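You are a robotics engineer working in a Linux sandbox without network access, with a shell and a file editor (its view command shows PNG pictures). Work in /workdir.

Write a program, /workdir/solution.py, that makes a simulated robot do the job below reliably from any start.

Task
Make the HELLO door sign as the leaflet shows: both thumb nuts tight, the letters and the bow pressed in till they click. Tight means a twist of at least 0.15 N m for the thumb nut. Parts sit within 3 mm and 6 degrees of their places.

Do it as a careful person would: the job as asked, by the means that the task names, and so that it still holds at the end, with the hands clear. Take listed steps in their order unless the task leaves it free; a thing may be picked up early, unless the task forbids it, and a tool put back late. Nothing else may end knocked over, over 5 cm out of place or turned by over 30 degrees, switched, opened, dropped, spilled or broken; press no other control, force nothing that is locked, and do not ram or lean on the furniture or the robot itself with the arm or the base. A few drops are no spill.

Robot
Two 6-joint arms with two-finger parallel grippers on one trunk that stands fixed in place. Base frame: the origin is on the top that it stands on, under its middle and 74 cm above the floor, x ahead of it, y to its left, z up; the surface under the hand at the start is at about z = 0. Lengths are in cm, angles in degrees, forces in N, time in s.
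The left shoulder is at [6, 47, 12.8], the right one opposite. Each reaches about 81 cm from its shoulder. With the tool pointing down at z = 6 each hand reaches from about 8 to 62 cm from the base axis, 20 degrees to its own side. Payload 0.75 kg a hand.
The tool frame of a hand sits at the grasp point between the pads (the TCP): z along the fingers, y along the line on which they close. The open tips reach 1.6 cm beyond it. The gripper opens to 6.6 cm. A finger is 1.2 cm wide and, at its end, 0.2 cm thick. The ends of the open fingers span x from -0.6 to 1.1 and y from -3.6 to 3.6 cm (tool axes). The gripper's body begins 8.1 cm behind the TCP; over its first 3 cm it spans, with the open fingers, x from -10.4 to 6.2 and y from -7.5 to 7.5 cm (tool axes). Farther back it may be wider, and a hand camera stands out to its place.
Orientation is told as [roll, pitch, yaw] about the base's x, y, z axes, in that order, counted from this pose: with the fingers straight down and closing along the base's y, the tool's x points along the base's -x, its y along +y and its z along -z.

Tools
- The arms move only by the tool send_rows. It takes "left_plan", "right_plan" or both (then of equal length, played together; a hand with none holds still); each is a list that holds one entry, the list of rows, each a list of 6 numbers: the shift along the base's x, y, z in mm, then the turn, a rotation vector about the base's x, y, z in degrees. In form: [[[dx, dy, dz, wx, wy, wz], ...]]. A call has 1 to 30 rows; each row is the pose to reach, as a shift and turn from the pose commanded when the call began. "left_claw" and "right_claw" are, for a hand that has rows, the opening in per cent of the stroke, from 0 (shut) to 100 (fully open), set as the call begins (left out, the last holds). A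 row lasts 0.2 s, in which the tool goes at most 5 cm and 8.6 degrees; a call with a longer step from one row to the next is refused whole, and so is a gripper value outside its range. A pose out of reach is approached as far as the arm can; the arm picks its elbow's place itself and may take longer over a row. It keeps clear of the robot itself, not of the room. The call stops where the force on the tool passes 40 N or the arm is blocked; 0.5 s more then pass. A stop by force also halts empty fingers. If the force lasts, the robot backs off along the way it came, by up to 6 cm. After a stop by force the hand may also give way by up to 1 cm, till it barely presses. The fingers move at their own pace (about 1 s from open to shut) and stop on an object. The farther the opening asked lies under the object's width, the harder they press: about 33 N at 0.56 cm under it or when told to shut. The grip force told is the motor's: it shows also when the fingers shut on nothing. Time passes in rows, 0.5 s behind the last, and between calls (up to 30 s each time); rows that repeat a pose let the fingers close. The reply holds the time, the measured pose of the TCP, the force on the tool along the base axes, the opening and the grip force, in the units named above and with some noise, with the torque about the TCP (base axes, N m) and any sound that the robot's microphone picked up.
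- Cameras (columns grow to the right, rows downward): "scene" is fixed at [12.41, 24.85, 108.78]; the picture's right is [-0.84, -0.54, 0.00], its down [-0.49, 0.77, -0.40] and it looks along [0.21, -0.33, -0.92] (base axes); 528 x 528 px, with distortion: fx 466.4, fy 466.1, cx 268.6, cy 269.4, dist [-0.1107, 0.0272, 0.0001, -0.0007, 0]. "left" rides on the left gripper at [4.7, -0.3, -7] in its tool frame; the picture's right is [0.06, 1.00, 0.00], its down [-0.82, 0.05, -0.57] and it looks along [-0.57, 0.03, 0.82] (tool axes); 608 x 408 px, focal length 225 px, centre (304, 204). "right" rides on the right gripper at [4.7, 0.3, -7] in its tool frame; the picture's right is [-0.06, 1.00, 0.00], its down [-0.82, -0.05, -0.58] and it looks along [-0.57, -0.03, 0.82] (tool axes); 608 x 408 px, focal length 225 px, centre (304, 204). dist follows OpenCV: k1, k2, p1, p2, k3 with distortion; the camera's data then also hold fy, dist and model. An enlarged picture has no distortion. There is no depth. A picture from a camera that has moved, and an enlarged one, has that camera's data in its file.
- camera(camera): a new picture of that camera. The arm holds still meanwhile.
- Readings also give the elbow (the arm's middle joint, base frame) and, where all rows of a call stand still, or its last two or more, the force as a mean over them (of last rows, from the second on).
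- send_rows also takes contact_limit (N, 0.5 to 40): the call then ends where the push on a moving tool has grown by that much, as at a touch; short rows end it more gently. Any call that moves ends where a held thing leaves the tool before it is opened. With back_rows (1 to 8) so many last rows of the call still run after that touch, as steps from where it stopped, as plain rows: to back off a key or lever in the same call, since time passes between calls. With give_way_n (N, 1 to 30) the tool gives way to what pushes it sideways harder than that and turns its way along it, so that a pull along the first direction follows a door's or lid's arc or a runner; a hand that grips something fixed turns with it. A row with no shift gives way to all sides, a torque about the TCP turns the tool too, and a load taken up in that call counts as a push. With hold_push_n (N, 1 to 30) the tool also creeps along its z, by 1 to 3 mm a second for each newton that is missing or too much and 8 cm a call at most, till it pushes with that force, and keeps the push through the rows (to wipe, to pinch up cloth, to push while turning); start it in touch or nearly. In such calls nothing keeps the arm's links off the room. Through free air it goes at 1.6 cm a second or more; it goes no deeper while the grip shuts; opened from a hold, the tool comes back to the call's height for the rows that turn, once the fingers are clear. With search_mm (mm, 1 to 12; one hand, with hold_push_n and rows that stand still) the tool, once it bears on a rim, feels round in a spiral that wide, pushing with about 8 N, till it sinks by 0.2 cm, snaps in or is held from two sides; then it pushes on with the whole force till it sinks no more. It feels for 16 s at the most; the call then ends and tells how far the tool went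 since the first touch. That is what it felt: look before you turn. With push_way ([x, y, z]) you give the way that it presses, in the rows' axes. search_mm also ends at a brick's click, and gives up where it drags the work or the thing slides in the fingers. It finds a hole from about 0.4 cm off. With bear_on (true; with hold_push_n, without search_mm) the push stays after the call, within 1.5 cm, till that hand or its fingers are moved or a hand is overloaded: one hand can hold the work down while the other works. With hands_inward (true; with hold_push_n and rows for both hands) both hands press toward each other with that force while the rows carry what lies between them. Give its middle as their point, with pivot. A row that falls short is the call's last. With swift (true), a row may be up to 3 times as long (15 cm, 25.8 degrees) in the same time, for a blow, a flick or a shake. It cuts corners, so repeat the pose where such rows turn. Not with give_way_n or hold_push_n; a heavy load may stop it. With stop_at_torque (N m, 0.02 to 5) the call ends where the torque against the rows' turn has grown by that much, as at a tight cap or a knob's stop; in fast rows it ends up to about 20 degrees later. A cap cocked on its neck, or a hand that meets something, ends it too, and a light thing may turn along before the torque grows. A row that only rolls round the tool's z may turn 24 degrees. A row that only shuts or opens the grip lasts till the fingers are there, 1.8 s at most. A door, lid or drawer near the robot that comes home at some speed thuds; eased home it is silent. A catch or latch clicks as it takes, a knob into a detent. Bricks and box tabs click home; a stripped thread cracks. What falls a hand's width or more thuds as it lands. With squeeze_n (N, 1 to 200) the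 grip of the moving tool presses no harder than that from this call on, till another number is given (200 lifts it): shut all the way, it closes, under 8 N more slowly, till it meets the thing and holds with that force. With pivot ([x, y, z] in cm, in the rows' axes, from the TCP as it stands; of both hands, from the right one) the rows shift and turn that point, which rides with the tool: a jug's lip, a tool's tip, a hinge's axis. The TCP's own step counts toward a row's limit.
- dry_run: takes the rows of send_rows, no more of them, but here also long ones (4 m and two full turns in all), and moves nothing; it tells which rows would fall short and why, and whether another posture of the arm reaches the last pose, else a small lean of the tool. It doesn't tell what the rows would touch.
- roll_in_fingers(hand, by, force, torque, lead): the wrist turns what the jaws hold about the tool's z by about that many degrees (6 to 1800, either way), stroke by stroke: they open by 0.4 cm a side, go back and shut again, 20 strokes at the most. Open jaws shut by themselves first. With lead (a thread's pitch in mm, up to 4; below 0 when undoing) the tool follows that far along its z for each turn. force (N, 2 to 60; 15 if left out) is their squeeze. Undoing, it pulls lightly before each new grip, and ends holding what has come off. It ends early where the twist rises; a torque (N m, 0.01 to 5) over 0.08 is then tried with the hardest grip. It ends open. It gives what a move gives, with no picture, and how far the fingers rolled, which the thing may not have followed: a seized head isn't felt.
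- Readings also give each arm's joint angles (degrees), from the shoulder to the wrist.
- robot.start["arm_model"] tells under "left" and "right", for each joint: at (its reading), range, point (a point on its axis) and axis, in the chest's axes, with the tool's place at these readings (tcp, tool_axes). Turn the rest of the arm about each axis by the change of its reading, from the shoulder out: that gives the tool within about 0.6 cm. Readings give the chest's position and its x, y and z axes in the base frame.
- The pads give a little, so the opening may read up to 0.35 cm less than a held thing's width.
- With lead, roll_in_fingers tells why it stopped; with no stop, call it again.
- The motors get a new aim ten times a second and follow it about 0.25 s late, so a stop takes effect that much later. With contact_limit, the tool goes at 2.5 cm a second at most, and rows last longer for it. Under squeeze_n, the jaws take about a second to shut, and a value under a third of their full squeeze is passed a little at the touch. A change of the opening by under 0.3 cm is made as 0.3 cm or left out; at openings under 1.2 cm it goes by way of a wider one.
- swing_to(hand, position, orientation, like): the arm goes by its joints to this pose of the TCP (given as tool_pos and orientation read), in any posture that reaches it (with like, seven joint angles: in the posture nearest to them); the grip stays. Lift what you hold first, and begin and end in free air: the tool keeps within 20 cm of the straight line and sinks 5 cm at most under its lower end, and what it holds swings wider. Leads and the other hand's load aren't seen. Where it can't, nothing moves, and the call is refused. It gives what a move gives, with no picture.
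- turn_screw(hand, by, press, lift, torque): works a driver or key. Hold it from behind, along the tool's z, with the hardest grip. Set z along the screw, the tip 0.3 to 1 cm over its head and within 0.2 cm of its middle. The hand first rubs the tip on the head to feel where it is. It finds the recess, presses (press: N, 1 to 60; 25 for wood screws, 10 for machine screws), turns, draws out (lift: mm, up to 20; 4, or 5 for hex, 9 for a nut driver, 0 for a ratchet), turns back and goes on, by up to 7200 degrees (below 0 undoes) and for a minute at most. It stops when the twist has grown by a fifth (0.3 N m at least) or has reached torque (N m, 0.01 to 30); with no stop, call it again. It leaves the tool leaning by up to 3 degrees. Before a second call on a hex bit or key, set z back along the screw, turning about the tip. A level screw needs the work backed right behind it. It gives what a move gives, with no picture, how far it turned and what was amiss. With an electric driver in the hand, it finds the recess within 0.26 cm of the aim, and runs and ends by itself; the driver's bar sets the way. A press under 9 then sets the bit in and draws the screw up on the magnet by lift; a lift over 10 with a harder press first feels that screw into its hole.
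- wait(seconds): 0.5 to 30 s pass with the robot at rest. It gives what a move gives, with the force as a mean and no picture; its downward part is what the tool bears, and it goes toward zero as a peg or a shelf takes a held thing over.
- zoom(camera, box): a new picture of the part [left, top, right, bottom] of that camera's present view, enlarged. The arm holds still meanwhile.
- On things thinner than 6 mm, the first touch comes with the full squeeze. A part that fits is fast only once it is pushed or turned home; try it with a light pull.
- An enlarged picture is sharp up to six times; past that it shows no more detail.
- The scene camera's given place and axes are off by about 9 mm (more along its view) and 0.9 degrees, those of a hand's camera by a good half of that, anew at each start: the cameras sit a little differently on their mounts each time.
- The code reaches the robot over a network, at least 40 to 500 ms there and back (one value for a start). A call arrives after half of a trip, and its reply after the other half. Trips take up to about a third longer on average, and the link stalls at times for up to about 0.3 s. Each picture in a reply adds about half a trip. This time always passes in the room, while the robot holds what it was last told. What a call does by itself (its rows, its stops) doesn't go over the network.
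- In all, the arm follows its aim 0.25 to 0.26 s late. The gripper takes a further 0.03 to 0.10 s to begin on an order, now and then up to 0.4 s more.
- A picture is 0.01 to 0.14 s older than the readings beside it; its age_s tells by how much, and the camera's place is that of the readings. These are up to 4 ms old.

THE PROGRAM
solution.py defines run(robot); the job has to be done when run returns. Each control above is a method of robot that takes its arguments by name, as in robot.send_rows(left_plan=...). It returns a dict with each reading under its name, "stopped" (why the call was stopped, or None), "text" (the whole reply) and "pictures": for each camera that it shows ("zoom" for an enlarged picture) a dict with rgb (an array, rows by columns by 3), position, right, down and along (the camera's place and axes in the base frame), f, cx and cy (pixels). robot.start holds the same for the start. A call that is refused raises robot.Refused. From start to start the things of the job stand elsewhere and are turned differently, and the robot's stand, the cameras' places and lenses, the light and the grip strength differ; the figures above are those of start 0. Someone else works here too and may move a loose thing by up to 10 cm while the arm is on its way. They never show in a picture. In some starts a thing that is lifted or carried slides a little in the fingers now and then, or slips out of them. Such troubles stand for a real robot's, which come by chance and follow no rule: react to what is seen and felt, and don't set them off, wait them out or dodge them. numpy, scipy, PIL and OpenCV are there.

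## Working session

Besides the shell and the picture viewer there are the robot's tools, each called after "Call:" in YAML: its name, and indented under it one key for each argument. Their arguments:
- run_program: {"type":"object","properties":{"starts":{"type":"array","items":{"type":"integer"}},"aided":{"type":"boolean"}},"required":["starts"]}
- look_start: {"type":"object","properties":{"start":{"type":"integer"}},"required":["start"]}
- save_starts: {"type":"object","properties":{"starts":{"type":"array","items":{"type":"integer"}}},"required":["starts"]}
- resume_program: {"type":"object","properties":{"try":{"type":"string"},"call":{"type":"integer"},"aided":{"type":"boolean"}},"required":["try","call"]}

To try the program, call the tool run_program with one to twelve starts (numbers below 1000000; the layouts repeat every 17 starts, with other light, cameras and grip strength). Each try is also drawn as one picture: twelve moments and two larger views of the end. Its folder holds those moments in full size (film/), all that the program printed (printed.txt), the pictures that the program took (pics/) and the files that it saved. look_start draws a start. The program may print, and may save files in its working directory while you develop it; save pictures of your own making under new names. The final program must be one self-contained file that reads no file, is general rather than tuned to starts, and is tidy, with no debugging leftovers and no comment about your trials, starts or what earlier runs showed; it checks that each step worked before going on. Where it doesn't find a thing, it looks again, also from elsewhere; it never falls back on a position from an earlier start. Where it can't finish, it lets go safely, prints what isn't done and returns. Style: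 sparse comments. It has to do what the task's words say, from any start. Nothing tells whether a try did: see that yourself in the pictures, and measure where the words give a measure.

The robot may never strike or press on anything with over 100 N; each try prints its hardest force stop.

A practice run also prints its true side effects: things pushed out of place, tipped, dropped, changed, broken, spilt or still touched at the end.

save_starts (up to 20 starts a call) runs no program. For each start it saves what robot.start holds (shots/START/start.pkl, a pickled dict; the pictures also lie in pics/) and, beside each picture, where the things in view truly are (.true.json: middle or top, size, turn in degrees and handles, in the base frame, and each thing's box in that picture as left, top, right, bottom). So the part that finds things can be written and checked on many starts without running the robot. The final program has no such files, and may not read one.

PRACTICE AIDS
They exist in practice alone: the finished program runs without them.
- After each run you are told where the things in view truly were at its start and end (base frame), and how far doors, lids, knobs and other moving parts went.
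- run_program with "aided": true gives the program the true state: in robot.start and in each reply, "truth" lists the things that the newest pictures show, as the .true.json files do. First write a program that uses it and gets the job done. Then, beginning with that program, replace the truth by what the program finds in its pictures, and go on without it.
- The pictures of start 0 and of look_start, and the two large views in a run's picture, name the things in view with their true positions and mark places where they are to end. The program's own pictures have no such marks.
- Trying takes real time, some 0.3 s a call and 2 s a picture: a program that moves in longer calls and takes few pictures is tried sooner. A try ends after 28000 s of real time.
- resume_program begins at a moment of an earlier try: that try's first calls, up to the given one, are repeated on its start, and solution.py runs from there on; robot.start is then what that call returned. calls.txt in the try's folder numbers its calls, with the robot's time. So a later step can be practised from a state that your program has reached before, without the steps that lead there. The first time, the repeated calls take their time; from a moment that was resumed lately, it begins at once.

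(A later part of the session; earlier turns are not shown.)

```bash
cd /workdir && ls && wc -l src/*.py && cat build.py && cat x11.py && cat dbg.py
```

```text
an1.py
an2.py
an3.py
an4.py
an5.py
an6.py
an7.py
build.py
dbg.py
dev.py
devj.py
devv.py
exp_lib.py
exp_log.py
g_bow.py
g_bow0.py
g_col.py
g_det.py
g_enter.py
g_finger.py
g_rest.py
g_round.py
ident.py
mont.py
pics
runs
shots
solution.py
src
src_v2
start0
t1.py
v
x1.py
x10.py
x11.py
x2.py
x3.py
x4.py
x5.py
x6.py
x7.py
x8.py
x9.py
   79 src/a_geom.py
  283 src/b_vision.py
  157 src/c_shapes.py
  347 src/d_arm.py
  162 src/e_find.py
   71 src/e_grasp.py
  593 src/f_job.py
 1692 total
"""python3 build.py [test file | final]"""
import sys,glob
mode=sys.argv[1] if len(sys.argv)>1 else 'dev'
src=''.join(open(f).read() for f in sorted(glob.glob('/workdir/src/*.py')))
if mode=='final': src=''.join(l for l in src.splitlines(True) if not l.rstrip().endswith('#dbg'))
else:
    src+=open('/workdir/dbg.py').read()
    if mode!='dev': src+='\n\n'+open(mode).read()
    if len(sys.argv)>2:
        import base64; src+='\n_CP=%r\n'%base64.b64encode(open(sys.argv[2],'rb').read())
    src+='\n\n_run = run\n\n\ndef run(robot):\n    _run(Logged(robot))\n'
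compile(src,'solution.py','exec'); open('/workdir/solution.py','w').write(src)
def run(robot):
    j=Job(robot); j.survey()
    j.calibrate(j.right); j.calibrate(j.left)
    S=j.steps()
    try:
        for k in (0,8,9,3):
            checkpoint(j,f"step{k}"); j.install(*S[k])
    except Exception as e:
        import traceback; log(traceback.format_exc())
    j.leave()


import pickle as _pickle
np.set_printoptions(precision=2, suppress=True, linewidth=200)
_D = dict(n=0, t=0.0, k=0, truth={})
_logf, _tracef = open("log.txt", "w"), open("trace.pkl", "wb")


def log(*a):
    print(f"[{_D['n']} {_D['t']:.0f}s]", *[round(x, 2) if isinstance(x, float) else x for x in a], file=_logf, flush=True)


def trace(*a):
    _pickle.dump((_D["n"],) + a, _tracef); _tracef.flush()


def show(sights, T, name=""):
    pic = sights[0].pic
    im = pic.rgb.astype(np.uint8).copy()
    im[sights[0].mask > 0, 2] = 110
    for s in sights:
        if not s.measure(T, 3, 5):
            continue
        miss, w, J = s.residuals(T, 1.2)
        for p, m, ww in zip(pic.project(apply(T, s.P)), miss, w):
            c = (0, 255, 0) if ww > 0 and abs(m) < 1 else (0, 200, 255) if ww > 0 and abs(m) < 2 else (255, 0, 0)
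            cv2.circle(im, tuple((p * 8).astype(int)), 8, c, -1, cv2.LINE_AA, 3)
    _D["k"] += 1
    cv2.imwrite(f"o{_D['n']:04d}_{_D['k']:03d}{name}.jpg", im[..., ::-1])


def keep(pic, tag, **more):
    _D["k"] += 1
    d = {k: v for k, v in pic.__dict__.items() if k != "smooth" and not k.startswith("_")}
    d["rgb"] = pic.rgb.astype(np.uint8)
    _pickle.dump((d, more), open(f"k{_D['n']:04d}_{_D['k']:03d}_{tag}.pkl", "wb"))


class Logged:
    def __init__(s, r):
        s._r = r; s.start = r.start; s.Refused = r.Refused
        s._f = open("log.pkl", "wb"); s._put("start", {}, r.start)

    def _put(s, name, kw, r):
        r = dict(r)
        r["pictures"] = {c: {k: v for k, v in p.items() if k != "rgb"} for c, p in r.get("pictures", {}).items()}
        _D["t"] = r.get("time", _D["t"])
        if "truth" in r:
            _D["truth"] = r["truth"]
        _pickle.dump((name, kw, r), s._f); s._f.flush()

    def __getattr__(s, name):
        def f(**kw):
            _D["n"] += 1
            r = getattr(s._r, name)(**kw); s._put(name, kw, r)
            extra = [l for l in r.get("text", "").split("\n") if l and not l.startswith(("time", "left_", "right_", "chest", "right joints allow", "left joints allow", "stops so far"))]
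            if extra and name not in ("camera", "zoom"):
                log("  <" + name + ">", " | ".join(extra)[:300])
            return r
        return f


def _freeze(x):
    if isinstance(x, (Job, Arm, Part, Picture)):
        return {"__c": type(x).__name__, **{k: _freeze(v) for k, v in x.__dict__.items() if k not in ("robot", "rgb", "smooth", "hidden")}}
    if isinstance(x, list):
        return [_freeze(v) for v in x]
    if isinstance(x, dict):
        return {k: _freeze(v) for k, v in x.items()}
    return x


def _thaw(x, robot):
    if isinstance(x, dict) and "__c" in x:
        o = object.__new__(globals()[x["__c"]])
        o.__dict__.update({k: _thaw(v, robot) for k, v in x.items() if k != "__c"})
        if x["__c"] in ("Job", "Arm"):
            o.robot = robot
        return o
    if isinstance(x, list):
        return [_thaw(v, robot) for v in x]
    if isinstance(x, dict):
        return {k: _thaw(v, robot) for k, v in x.items()}
    return x


def checkpoint(job, tag, **more):
    log("checkpoint", tag)
    _pickle.dump((_D["n"], _freeze(job), more), open(f"cp_{tag}.pkl", "wb"))


def restore(robot):
    import base64
    n, job, more = _pickle.loads(base64.b64decode(_CP))
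    _D["n"] = n
    return _thaw(job, robot), more


def truth(robot, camera="scene"):
    r = robot.camera(camera=camera)
    log("truth", [(t["name"][:10], t["centre"], t["yaw"], t["tilt"]) for t in r.get("truth", []) if "board" not in t["name"]])


def G6(A, B):
    return gap(A, B) / ([1] * 3 + [DEG] * 3)
```

```bash
cd /workdir && cat src/f_job.py
```

```text
# ---------------------------------------------------------------- the job

SWEEP, TIGHT = 160 * DEG, 0.25
KINDS = {"right": [["nut"], list(LETTERS)], "left": [["plank"], ["leaf"], ["bow"]]}


def viewpoint(at, height, yaw):
    """A pose from which the camera has the point in the clear band beyond the fingers."""
    back = 4.7 - (height + 7) * np.tan(12 * DEG)
    return tool_down(np.array([at[0], at[1], at[2] + height]) + rot(Z * yaw) @ X * back, yaw)


def kin(name):
    return list(LETTERS) if name in GLYPHS else [name]


class Goal:
    """Where a part may be set down; `fitted` is its name if that is its seat."""

    def __init__(self, T, fitted=None, cost=0.0):
        self.T, self.fitted, self.cost = T, fitted, cost


class Job:
    def __init__(self, robot):
        self.robot = robot
        self.left, self.right = Arm(robot, "left"), Arm(robot, "right")
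        self.overview = Picture(robot.start["pictures"]["scene"])
        self.scene_fix = np.eye(4)
        self.round = None
        self.loose, self.placed = [], []

    # ---- getting about

    def rest(self, arm):
        at = arm.shoulder * (1, 1, 0) + (28, 4 * np.sign(arm.shoulder[1]), 22)
        if norm(arm.tool[:3, 3] - at) > 3:
            self.rise(arm, 11)
            arm.swing(tool_down(at, 0))

    def rise(self, arm, level, pace=1.0):
        if arm.tool[2, 3] < level - 1:
            arm.line(raised(arm.tool, level - arm.tool[2, 3]), pace=pace)

    def travel(self, arm, T, opening=None, pace=1.0, level=11.0):
        """Up, across and down; the other arm makes room first."""
        over = raised(T, max(0, level - T[2, 3]))
        if arm.solve(over) is None:
            return False
        self.rest(self.left if arm is self.right else self.right)
        self.rise(arm, level, pace)
        return arm.swing(over, opening, pace) and (T[2, 3] >= level or arm.line(T, pace=pace))

    def pose_cost(self, arm, T):
        """How awkward a pose is for the arm; infinite where it can't be taken."""
        body = apply(T, BODY)
        q = arm.solve(T) if body[:, 2].min() > 3.5 else None
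        if q is None or arm.solve(T @ pose(-Z * 3), q) is None:
            return np.inf
        along, up, height = apply(inv(self.round), body).T
        into_leaflet = np.minimum(up - 17.5 - 0.5 * height, 27 - np.abs(along)).max()
        stretch = norm(apply(T, -Z * WRIST) - arm.shoulder)
        return (max(into_leaflet, 0) ** 2 / 2 + max(stretch - 55, 0) ** 2 / 4 + max(abs(q[5]) / DEG - 150, 0) / 10
                + (lean(T) / (25 * DEG)) ** 2)

    # ---- the round

    def scene(self, at=None, size=None):
        if at is None:
            pic = Picture(self.robot.camera(camera="scene")["pictures"]["scene"])
        else:
            frame = self.overview.box_round(level_ring(circle(size, 12) + at[:2], ROUND_TOP))
            pic = Picture(self.robot.zoom(camera="scene", box=frame)["pictures"]["zoom"])
        pic.pose = self.scene_fix @ pic.given
        return pic

    def survey(self):
        """Finds the round with the scene camera, which from then on is taken to be right about it."""
        for _ in range(3):
            found = find_round(self.scene())
            pic = self.scene(found.T[:3, 3], 19)
            found = turn_round(pic, found.T, self.round, self.placed)
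            log("survey", round(found.share, 2), found.T[:3, 3], heading(found.T) / DEG)  #dbg
            if found.share > 0.5:
                middle = pic.on_level(pic.project(found.T[:3, 3]), ROUND_TOP)
                self.overview.pose = pose(middle - found.T[:3, 3]) @ self.scene_fix @ self.overview.given
                self.scene_fix = pose(middle - found.T[:3, 3]) @ self.scene_fix
                return self.move_round(flat(*middle, heading(found.T)))
            self.rest(self.left)
            self.rest(self.right)
        raise Trouble("the round is not to be seen")

    def move_round(self, T):
        for part in self.placed:
            part.T = T @ inv(self.round) @ part.T
        self.round = T

    def calibrate(self, arm):
        """Learns where the camera sits and how the readings err, from pictures of the fingers and the round."""
        inward = unit((self.round[:3, 3] - arm.shoulder) * (1, 1, 0))
        reach = min(norm((self.round[:3, 3] - arm.shoulder)[:2]), 53)
        at = arm.shoulder * (1, 1, 0) + inward * reach + Z * 13
        out = np.arctan2(inward[1], inward[0])
        for back in (4, 9, 14):
            self.travel(arm, tool_down(at - inward * back, out), 2.6)
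            narrow = arm.picture()
            arm.grip(STROKE)
            share = arm.calibrate_mount([arm.picture(), narrow])
            log(arm.side, "mount", round(share, 2), gap(arm.nominal_mount, arm.mount))  #dbg
            if share > 0.6:
                break
        for turned, aside in ((0, 0), (70, 8), (-70, -8), (35, -4), (-35, 4)):
            if len(arm.sightings) == 3:
                break
            if turned:
                arm.swing(tool_down(at - inward * 2 + np.cross(Z, inward) * aside, out + turned * DEG))
            pic = arm.picture()
            sights = [Sight(pic, shape) for shape in (DISC, STUDS, PEG)]
            sd = [2, 2, 1, 0.08, 0.08, 0.08]
            tries = [self.round] + slide(sights[:1], self.round, 4, np.array([-8, -4, 0, 4, 8]) * DEG, 2)
            found = max((fit(sights, fit(sights[:1], T, sd, (30, 20, 12, 6), self.round).T, sd, (6, 3, 3), self.round)
                         for T in tries), key=lambda f: f.share)
            log(arm.side, "round", round(found.share, 2), found.count, G6(self.round, found.T), found.sd[3:] / DEG)  #dbg
            show(sights, found.T)  #dbg
            if found.share > 0.6:
                arm.calibrate_joints(pic, found.T, self.round)
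        log(arm.side, "offsets", arm.offsets / DEG, arm.shift)  #dbg
        if not arm.sightings:
            raise Trouble(f"the {arm.side} hand's camera doesn't show the round")

    def covers(self):
        return [(SLAB if p.name == "plank" else p.shape, p.T) for p in self.placed]

    def see_round(self, pic, covers):
        """Follows the round, which lies loose, and what is fixed on it. Tells whether it was seen."""
        for off in (0.3, 2.0):
            sights = [Sight(pic, shape, covers + self.covers()) for shape in (DISC, STUDS, PEG)]
            tries = [self.round] if off < 1 else slide(sights[:1], self.round, 3, np.arange(-9, 10, 3) * DEG, 3)
            found = max((fit(sights, T, [off, off, 0.1, 0.003, 0.003, off / 15], (14, 8, 4, 3)) for T in tries), key=lambda f: f.share)
            show(sights, found.T, "round")  #dbg
            log("round", round(found.share, 2), found.count, G6(self.round, found.T), found.sd / ([1] * 3 + [DEG] * 3))  #dbg
            if found.share > 0.7 and found.count > 50:
                self.move_round(flat(*found.T[:3, 3], heading(found.T)))
                return True
        return False

    def see_sign(self, pic, goal, covers, whole=False):
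        """The shift that brings the goal to where the picture shows the plank, or the whole sign."""
        sights = [Sight(pic, SHAPES["plank"], covers + self.covers()[1:], inv(goal) @ self.placed[0].T)]
        if whole:
            sights += [Sight(pic, DISC, covers + self.covers(), inv(goal) @ self.round)]
            sights += [Sight(pic, p.shape, covers, inv(goal) @ p.T) for p in self.placed if p.name in GLYPHS]
        reach = int(pic.f / 50) + 4
        found = fit(sights, goal, [0.15, 0.15, 0.1, 0.002, 0.002, 0.01], (reach, reach // 2 + 1, 4, 3), spacing=3)
        show(sights, found.T, "sign")  #dbg
        log("sign", round(found.share, 2), found.count, G6(goal, found.T), found.sd / ([1] * 3 + [DEG] * 3))  #dbg
        return flat(*found.T[:3, 3], heading(found.T)) @ inv(goal) if found.share > 0.5 else np.eye(4)

    def see_mouth(self, name, goal, pic, covers):
        """The goal, set right by what an enlarged picture shows of the stud or the peg."""
        covers = covers + self.covers()[1:]
        if name == "nut":
            sights = [Sight(pic, STUD_END, covers, pose(-Z * PLANK_TOP))]
        else:
            sights = [Sight(pic, shape, covers, inv(goal) @ self.round) for shape in PEG_CLOSE[name]]
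        reach = int(pic.f / 50) + 4
        found = fit(sights, goal, [0.15, 0.15, 0.03, 0.002, 0.002, 0.002], (reach, reach // 2 + 1, 4, 3), spacing=3)
        show(sights, found.T, "mouth")  #dbg
        log("mouth", round(found.share, 2), found.count, G6(goal, found.T), found.sd / ([1] * 3 + [DEG] * 3))  #dbg
        return flat(*found.T[:3, 3], heading(goal)) if found.share > 0.5 else goal

    # ---- the loose parts

    def ground(self, point):
        """The height at which a loose part would lie there. None behind the round, where the leaflet shows printed ones."""
        along, up, _ = apply(inv(self.round), point)
        if np.hypot(along, up) < ROUND_RADIUS:
            return ROUND_TOP + PLANK_TOP * bool(self.placed and abs(up - STUD_Y) < 3.5)
        if -30 < up < (20.5 if abs(along) < 22 else 32) and abs(along) < 62:
            return BOARD_TOP

    def notice(self, pic, names, at, span, least=0.72):
        for part in search(pic, names, at, span, self.ground):
            self.remember(part, least)

    def remember(self, part, least):
        names = kin(part.name)
        if part.score > least and all(norm(part.middle - p.middle) > 2 for p in self.placed if p.name in names):
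            same = [p for p in self.known(names) if norm((p.middle - part.middle)[:2]) < LYING[p.name][0]]
            if all(part.score > p.score for p in same):
                self.loose = [p for p in self.loose if p not in same] + [part]

    def known(self, names):
        return sorted((p for p in self.loose if p.name in names), key=lambda p: -p.score)

    def look_round(self, name):
        """Looks for parts with the scene camera, then with the hands' cameras, until this one is found."""
        likely = self.right if kin(name) in KINDS["right"] else self.left
        kinds = KINDS[likely.side]
        for arm in (likely, self.left if likely is self.right else self.right):
            side = 1 if arm is self.right else -1
            self.rest(arm)
            at = apply(self.round, (31 * side, 0, 0))
            pic = self.scene(at, 25)
            for kind in kinds:
                self.notice(pic, kind, at, 26)
            for along, up in ((38, 0), (25, 0), (45, -12), (45, 12), (25, 14), (25, -14), (8, 0), (8, -16), (0, 8)):
                if self.known([name]):
                    log("known", [(p.name, round(p.score, 2), p.middle.round(1)) for p in self.loose])  #dbg
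                    return
                at = apply(self.round, (along * side, up, 0))
                if self.travel(arm, viewpoint(at, 25, side * np.pi / 2), STROKE):
                    pic = arm.picture()
                    keep(pic, "look", name=name, at=at)  #dbg
                    for kind in kinds:
                        self.notice(pic, kind, at, 24)
        if not self.known([name]):
            raise Trouble(f"no {name} is to be seen")

    def look_at(self, arm, at, height, yaw):
        """A picture from over the point, turned as near this way as the arm likes."""
        views = []
        for turned in np.array([0, 30, -30, 60, -60, 90, -90, 130, -130, 180]) * DEG:
            T = pose(rot(Z * (yaw + turned)) @ X * -1.5) @ viewpoint(at, height, yaw + turned) @ turn(Y * 10 * DEG)
            views.append((self.pose_cost(arm, T) + 2 * abs(turned), T))
        cost, T = min(views, key=lambda view: view[0])
        if cost == np.inf:
            out = (at - arm.shoulder) * (1, 1, 0)
            T = viewpoint(arm.shoulder * (1, 1, 0) + unit(out) * min(norm(out), 50), height + 3, np.arctan2(out[1], out[0]))
        self.travel(arm, T, STROKE)
        return arm.picture()

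    def inspect(self, arm, part, G):
        """Looks at a part from over it. Returns what lies there now, and the picture."""
        half = LYING[part.name][0]
        pic = self.look_at(arm, part.middle, 9 + 0.6 * half, heading(part.T @ G @ pose(R=DOWN)))
        self.loose.remove(part)
        self.notice(pic, kin(part.name), part.middle, 13, 0.66)
        found = fit_part([pic], part.name, part.T, 1.2)
        self.remember(Part(part.name, found.T, (judge(pic, part.name, found.T) + found.share) / 2), 0.66)
        keep(pic, "inspect", part=(part.name, part.T))  #dbg
        near = [p for p in self.known([part.name]) if norm(p.middle - part.middle) < half + 1]
        log("inspect", part.name, part.middle, [(p.name, round(p.score, 2), p.middle, round(lean(p.T) / DEG)) for p in near])  #dbg
        return (near[0] if near else None), pic

    # ---- fetching

    def plan(self, arm, part, goals):
        """The best grasp from which the arm can take the part to one of the goals, and its cost."""
        others = [p for p in self.loose + self.placed if p is not part and norm(p.middle - part.middle) < 20]
        best = None, np.inf
        for G, cost in grasps(part.name):
            if cost >= best[1]:
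                break
            fingers = apply(part.T @ G, finger_points(open_for(part.name)))
            cost += sum(12 * max(0.4 - distance_to(p, fingers), 0) for p in others)
            cost += self.pose_cost(arm, part.T @ G)
            if cost < best[1]:
                cost += self.best_goal(arm, goals, squared(part.name, inv(G)))[1]
            if cost < best[1]:
                best = G, cost
        return best

    def best_goal(self, arm, goals, held):
        """Of the goals, the pose best reached with the part held so, and its cost."""
        best = goals[0].T, np.inf
        for goal in goals:
            if goal.cost < best[1]:
                T = goal.T @ inv(held)
                cost = goal.cost + max(self.pose_cost(arm, U) for U in [T] + ([self.beside(goal.fitted, T)] if goal.fitted else []))
                best = min(best, (goal.T, cost), key=lambda b: b[1])
        return best

    def beside(self, name, T):
        """Where the hand waits to see both the part and its seat, which it reaches at pose T."""
        (back, down), clear = ENTRY[name][3:]
        return pose(Z * clear - T[:3, 0] * back - self.round[:3, 1] * down) @ T

    def stages(self, name, taker, goals):
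        """Ways to lay the part on the free half of the round, from where the taker can bring it to a goal."""
        between = apply(inv(self.round), (self.left.shoulder + self.right.shoulder) / 2 + X * 23)[0]
        room, up, turns, lying = STAGE[name]
        spot = self.round @ pose((np.clip(between, -room, room), up, 0))
        poses = [spot @ S @ lying for S in spins(turns)]
        return sorted((Goal(T, cost=0 if name == "nut" else min(self.plan(taker, Part(name, T), goals)[1], 30))
                       for T in poses), key=lambda goal: goal.cost)

    def fetch(self, arm, name, goals):
        """Gets such a part into the hand, by way of the round if need be. Returns its pose in the hand."""
        staged = False
        for _ in range(10):
            if not self.known([name]):
                self.look_round(name)
            part = self.known([name])[0]
            giver, aims = arm, goals
            G, cost = self.plan(arm, part, goals)
            if cost > (30 if staged else 9):
                aims = self.stages(name, arm, goals)
                giver, (G, cost) = min(((a, self.plan(a, part, aims)) for a in (self.right, self.left)),
                                       key=lambda way: (way[1][1], norm(part.middle - way[0].shoulder)))
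            part, pic = self.inspect(giver, part, pose(R=DOWN) if G is None else G)
            held = part and self.pick(giver, part, aims, pic)
            if held is not None and aims is goals:
                return held
            if held is not None:
                self.stage(giver, held, aims)
                staged = True
        raise Trouble(f"the {name} could not be picked up")

    def pick(self, arm, part, goals, first):
        """Takes the part up. Returns its pose in the hand, or None."""
        name = part.name
        G, cost = self.plan(arm, part, goals)
        if G is None or not arm.swing(part.T @ G @ pose(-Z * 3.2), open_for(name)):
            part.score -= 0.2
            return None
        pic = arm.picture(apply(part.T, FRAME[name] * 1.25) if name in FRAME else None)
        found = fit_close(pic, name, part.T, [0.25, 0.25, 0.25, 0.07, 0.07, 0.05], [Sight(first, part.shape)] if name != "nut" else [])
        log("pre-grasp", name, round(cost, 1), round(found.share, 2), G6(part.T, found.T), round(lean(found.T) / DEG, 1), apply(found.T, part.shape.middle)[2], rotvec(G @ pose(R=DOWN)) / DEG)  #dbg
        keep(pic, "pre", part=(name, found.T))  #dbg
        if found.share < 0.45:
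            part.score -= 0.2
            return None
        T = part.T = found.T
        if lean(T) < 3 * DEG:
            T = pose(part.middle, align(T[:3, 2], Z) @ T[:3, :3]) @ pose(-part.shape.middle)
        arm.settle(T @ G @ pose(-Z * 2), 0.15, 2)
        arm.line(T @ G, pace=0.5)
        arm.settle(T @ G, 0.13, 5)
        log("at grasp", G6(T @ G, arm.tool))  #dbg
        held = squared(name, inv(arm.tool) @ T)
        arm.grip(0, rows=7, squeeze_n=200)
        log("gripped", arm.opening, G6(T @ G, arm.tool))  #dbg
        if not fills(name, arm.opening):
            self.let_go(arm, name)
            return None
        self.loose.remove(part)
        arm.load = name
        arm.line(raised(arm.tool, 3.5), pace=0.6)
        return held

    def in_hand(self, name, held, pic):
        """Where the part sits in the fingers now, or None if it doesn't show there."""
        found = fit_close(pic, name, pic.tool @ held, [0.2, 0.2, 0.2, 0.04, 0.04, 0.04])
        log("in hand", name, round(found.share, 2), found.count, G6(held, inv(pic.tool) @ found.T), found.sd[3:] / DEG)  #dbg
        return inv(pic.tool) @ found.T if found.share > 0.55 else None

    def stage(self, arm, held, stages):
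        """Lays the held part down on the round."""
        name = arm.load
        T = self.best_goal(arm, stages, held)[0] @ inv(held)
        self.travel(arm, raised(T, 4), pace=0.7, level=T[2, 3] + 4)
        seen = self.in_hand(name, held, arm.picture())
        goal, cost = self.best_goal(arm, stages, held if seen is None else seen)
        if seen is not None and cost < np.inf:
            held, T = seen, goal @ inv(seen)
            arm.swing(raised(T, 3), pace=0.7)
        arm.line(raised(T, 0.6), pace=0.5)
        arm.line(raised(T, -0.1), pace=0.3, free=False)
        log("staged", G6(T, arm.tool))  #dbg
        self.loose.append(Part(name, arm.tool @ held, 0.99))
        self.let_go(arm, name)

    def let_go(self, arm, name):
        arm.load = None
        arm.grip(open_for(name), rows=4)
        arm.line(arm.tool @ pose(-Z * 4), pace=0.6, free=False)

    # ---- fitting

    def enter(self, arm, name, held, seat):
        """Brings the held part into the mouth of its seat. Returns its goal, or None, and its pose in the hand."""
        mouth, within, half, _, clear = ENTRY[name]
        twin = inv(seat()) @ self.best_goal(arm, [Goal(seat() @ S, name) for S in twins(name)], held)[0]
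        load = lambda: [(SLAB if name == "plank" else SHAPES[name], arm.tool @ held)]
        for attempt in range(6):
            view = self.beside(name, seat() @ twin @ inv(held))
            if attempt:
                arm.line(raised(arm.tool, view[2, 3] - arm.tool[2, 3]), pace=0.4, free=False)
            if not self.travel(arm, view, pace=0.7, level=view[2, 3] + (0 if attempt else 1.5)):
                continue
            wide = close = arm.picture()
            if not self.see_round(wide, load()):
                self.rest(arm)
                self.survey()
                continue
            goal = seat() @ twin
            if name != "plank":
                close = arm.picture(np.r_[apply(arm.tool @ held, FRAME[name]), apply(goal, level_ring(box(3.2, 3.2), mouth / 2))])
            keep(close, "enter", held=held, goal=goal, name=name)  #dbg
            seen = self.in_hand(name, held, close)
            if seen is None:
                break
            held = seen
            if self.pose_cost(arm, goal @ inv(held)) > 15 or name == "nut" and lean(held) > 7 * DEG:
                break
            if name in GLYPHS:
                self.placed[0].T = self.see_sign(wide, goal, load()) @ self.placed[0].T
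                goal = seat() @ twin
            elif name != "plank":
                goal = self.see_mouth(name, goal, close, load())
                before = self.see_sign(wide, goal, load(), True)
                arm.line(raised(goal @ inv(held), clear - 0.3))
            if name != "plank":
                arm.line_up(raised(goal, mouth), held, 4 * within, half)
                close = arm.picture(apply(goal, FRAME[name] * ((2, 1.3, 1) if name in GLYPHS else (1.2, 1.2, 2))))
                seen = self.in_hand(name, held, close)
                if seen is None:
                    continue
                held = seen
                moved = self.see_sign(close, goal, load()) if name in GLYPHS else self.see_sign(arm.picture(), goal, load(), True) @ inv(before)
                log("HOVER", name, G6(goal, moved @ goal))  #dbg
                goal = moved @ goal
            astray = within * np.sqrt(max(attempt - 1, 0)) * rot(Z * 2.4 * attempt) @ X
            if arm.line_up(raised(goal @ pose(astray), mouth), held, within, half) and self.sink(arm, name, held, goal[2, 3] + mouth):
                log("ENTERED", name, attempt, G6(goal, arm.tool @ held))  #dbg
                return goal, held
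        return None, held

    def sink(self, arm, name, held, rim):
        """Lowers the part onto the rim of its seat, and feels for the way in if it stays there. Tells whether it went in."""
        ways = [lambda: arm.lower(held, rim - 0.6), lambda: arm.lower(held, rim - 1.0)]
        for way in ways + ([] if name in ("plank", "nut") else [arm.feel]):
            way()
            depth = rim - (arm.tool @ held)[2, 3]
            log("PECK", name, round(depth, 2), (arm.tool @ held)[:2, 3], arm.force)  #dbg
            if depth > (0.13 if name == "nut" else 0.22):
                return True
        return False

    def seated(self, arm, name, goal, high=0.25):
        """The part's pose, if a picture shows it in its seat and no higher than this."""
        pic = arm.picture(apply(goal, FRAME[name] * 1.25) if name in FRAME else None)
        found = fit_close(pic, name, goal, [0.3, 0.3, 0.4, 0.03, 0.03, 0.03])
        miss = gap(goal, found.T)
        log("seated?", name, round(found.share, 2), found.count, G6(goal, found.T))  #dbg
        keep(pic, "seated", goal=goal, name=name)  #dbg
        if found.share > 0.55 and norm(miss[:2]) < (0.8 if name == "nut" else 0.45) and miss[2] < high:
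            if lean(found.T) < (1.5 if name == "plank" else 8) * DEG:
                return found.T

    def slide_down(self, arm, name, goal, held):
        """Lets a part that has entered down to its seat, or as far as it goes freely, and leaves it there."""
        for _ in range(3):
            T = arm.tool
            height = (T @ held)[2, 3] - goal[2, 3]
            if height < 0.15:
                break
            arm.line(raised(T, -height - 0.3), pace=0.25, free=False)
        log("down", G6(goal, arm.tool @ held), arm.force)  #dbg
        self.let_go(arm, name)

    def lay(self, arm, name, goal, held):
        self.slide_down(arm, name, goal, held)
        T = self.seated(arm, name, goal)
        if T is None:
            raise Slip
        return flat(*T[:2, 3], goal[2, 3], heading(T))

    def click(self, arm, name, goal, held):
        """Presses the part with the fingertips, harder and harder, till it is heard to snap in."""
        self.slide_down(arm, name, goal, held)
        x, opening, top = PRESS[name]
        for _ in range(3):
            T = self.seated(arm, name, goal, 0.4 if name in GLYPHS else 1.3)
            if arm.snapped:
                return goal
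            if T is None:
                break
            facing = min((goal @ S @ pose(R=DOWN) for S in spins(2)), key=lambda U: norm(gap(arm.tool, U)[3:]))
            T = pose(apply(T, (x, 0, top)), facing[:3, :3]) @ pose((-PAD[0], 0, -TIP))
            arm.line(raised(T, 1.5), opening)
            arm.settle(raised(T, 0.5), 0.12, 3)
            arm.lower(np.eye(4), T[2, 3] - 0.6)
            for force in (14, 22, 30, 36, 44):
                if not arm.snapped:
                    arm.press(force)
            log("SNAPPED", arm.snapped, G6(T, arm.tool))  #dbg
            arm.line(raised(arm.tool, 3), pace=0.6, free=False)
            arm.grip(open_for(name))
        if arm.snapped:
            return goal
        raise Slip

    def screw(self, arm, name, goal, held):
        """Runs a started nut down with the wrist, stroke by stroke, till it is tight."""
        arm.load = None
        tight, top = False, goal[2, 3] + 0.5
        for stroke in range(16):
            arm.lower(np.eye(4), arm.tool[2, 3] - 0.4)
            tight = self.stroke(arm)
            arm.grip(4.0, rows=1)
            if not tight:
                arm.roll(-SWEEP, 24 * DEG)
            T = self.seated(arm, name, flat(*goal[:2, 3], top, 0), 0.6)
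            if T is None:
                break
            goal, top = flat(*T[:2, 3], goal[2, 3], 0), T[2, 3]
            log("stroke", stroke, tight, round(top - goal[2, 3], 2))  #dbg
            if tight or stroke > 8 and top > goal[2, 3] + 0.45:
                break
            arm.settle(tool_down(goal[:3, 3] + Z * (0.75 + TIP), heading(arm.tool @ pose(R=DOWN))), 0.14, 3)
            arm.grip(0, rows=4, squeeze_n=18)
        self.let_go(arm, name)
        if not tight:
            raise Slip
        return goal

    def stroke(self, arm):
        """Turns the nut as far as the wrist goes. Tells whether it got tight."""
        if arm.aim[5] > SWEEP - 10 * DEG or arm.roll(SWEEP, 8 * DEG, stop_at_torque=0.12):
            return False
        arm.grip(0, squeeze_n=200)
        while arm.aim[5] < SWEEP and fills("nut", arm.opening):
            arm.roll(arm.aim[5] + 6 * DEG, 3 * DEG)
            twist = arm.twist()
            arm.grip(None, rows=1)
            log("twist", round(twist, 2), round(arm.twist(), 2), round(arm.q[5] / DEG), arm.opening)  #dbg
            if (twist + arm.twist()) / 2 > TIGHT:
                arm.roll(arm.q[5] - 0.3 * DEG, 8 * DEG)
                return True
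        return False

    def install(self, name, seat, finish):
        """Fetches a part and fits it; whenever it gets away, finds it again and starts over."""
        for _ in range(6):
            nearer = norm(seat()[:3, 3] - self.right.shoulder) - norm(seat()[:3, 3] - self.left.shoulder)
            arm = self.left if nearer > 3 else self.right
            goals = [Goal(seat() @ S, name) for S in twins(name)]
            try:
                held = self.fetch(arm, name, goals)
                checkpoint(self, f"held{len(self.placed)}", held=held)  #dbg
                arm.snapped = False
                goal, held = self.enter(arm, name, held, seat)
                if goal is not None:
                    return self.placed.append(Part(name, finish(arm, name, goal, held)))
                self.stage(arm, held, self.stages(name, arm, goals))
            except Slip:
                log("SLIP", name)  #dbg
                self.recover(name, next((a for a in (self.left, self.right) if a.load), arm))
        raise Trouble(f"the {name} won't go into its place")

    def recover(self, name, arm):
        """Looks for the part under the hand that lost it."""
        at = arm.tool[:3, 3]
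        at[2] = self.ground(at) or BOARD_TOP
        self.let_go(arm, name)
        yaw = heading(arm.tool @ pose(R=DOWN))
        for turned in (0, np.pi / 2, -np.pi / 2):
            pic = self.look_at(arm, at, 12 + 0.6 * LYING[name][0], yaw + turned)
            keep(pic, "lost", name=name, at=at)  #dbg
            self.notice(pic, kin(name), at, 15, 0.66)
            if any(norm(p.middle - at) < 15 for p in self.known([name])):
                return

    def steps(self):
        on_round = lambda *at: lambda: self.round @ pose(at)
        pocket = lambda slot: lambda: self.placed[0].T @ pose(((slot - 2) * LETTER_PITCH, 0, PLANK_TOP - POCKET_DEPTH))
        return ([("plank", on_round(0, STUD_Y, 0), self.lay)]
                + [("nut", on_round(side * STUD_X, STUD_Y, PLANK_TOP), self.screw) for side in (1, -1)]
                + [(name, pocket(slot), self.click) for slot, name in enumerate("HELLO")]
                + [("leaf", on_round(0, PEG_Y, 0), self.lay), ("bow", on_round(0, PEG_Y, BOW_SEAT), self.click)])

    def build(self):
        self.survey()
        for arm in (self.right, self.left):
            self.calibrate(arm)
        for name, seat, finish in self.steps():
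            checkpoint(self, f"step{len(self.placed)}")  #dbg
            self.install(name, seat, finish)

    def leave(self):
        """Lays down whatever is still held, and takes the hands away."""
        for arm in (self.left, self.right):
            try:
                if arm.load:
                    arm.lower(np.eye(4), (self.ground(arm.tool[:3, 3]) or 0) + TIP + HOLDS[arm.load][2])
                    self.let_go(arm, arm.load)
            except Slip:
                arm.load = None
            self.rest(arm)


def run(robot):
    job = Job(robot)
    try:
        job.build()
        print("The sign is made.")
    except (Trouble, robot.Refused) as trouble:
        print(f"Stopped: {trouble}. Not fitted:", ", ".join(name for name, *_ in job.steps()[len(job.placed):]))
    job.leave()
```

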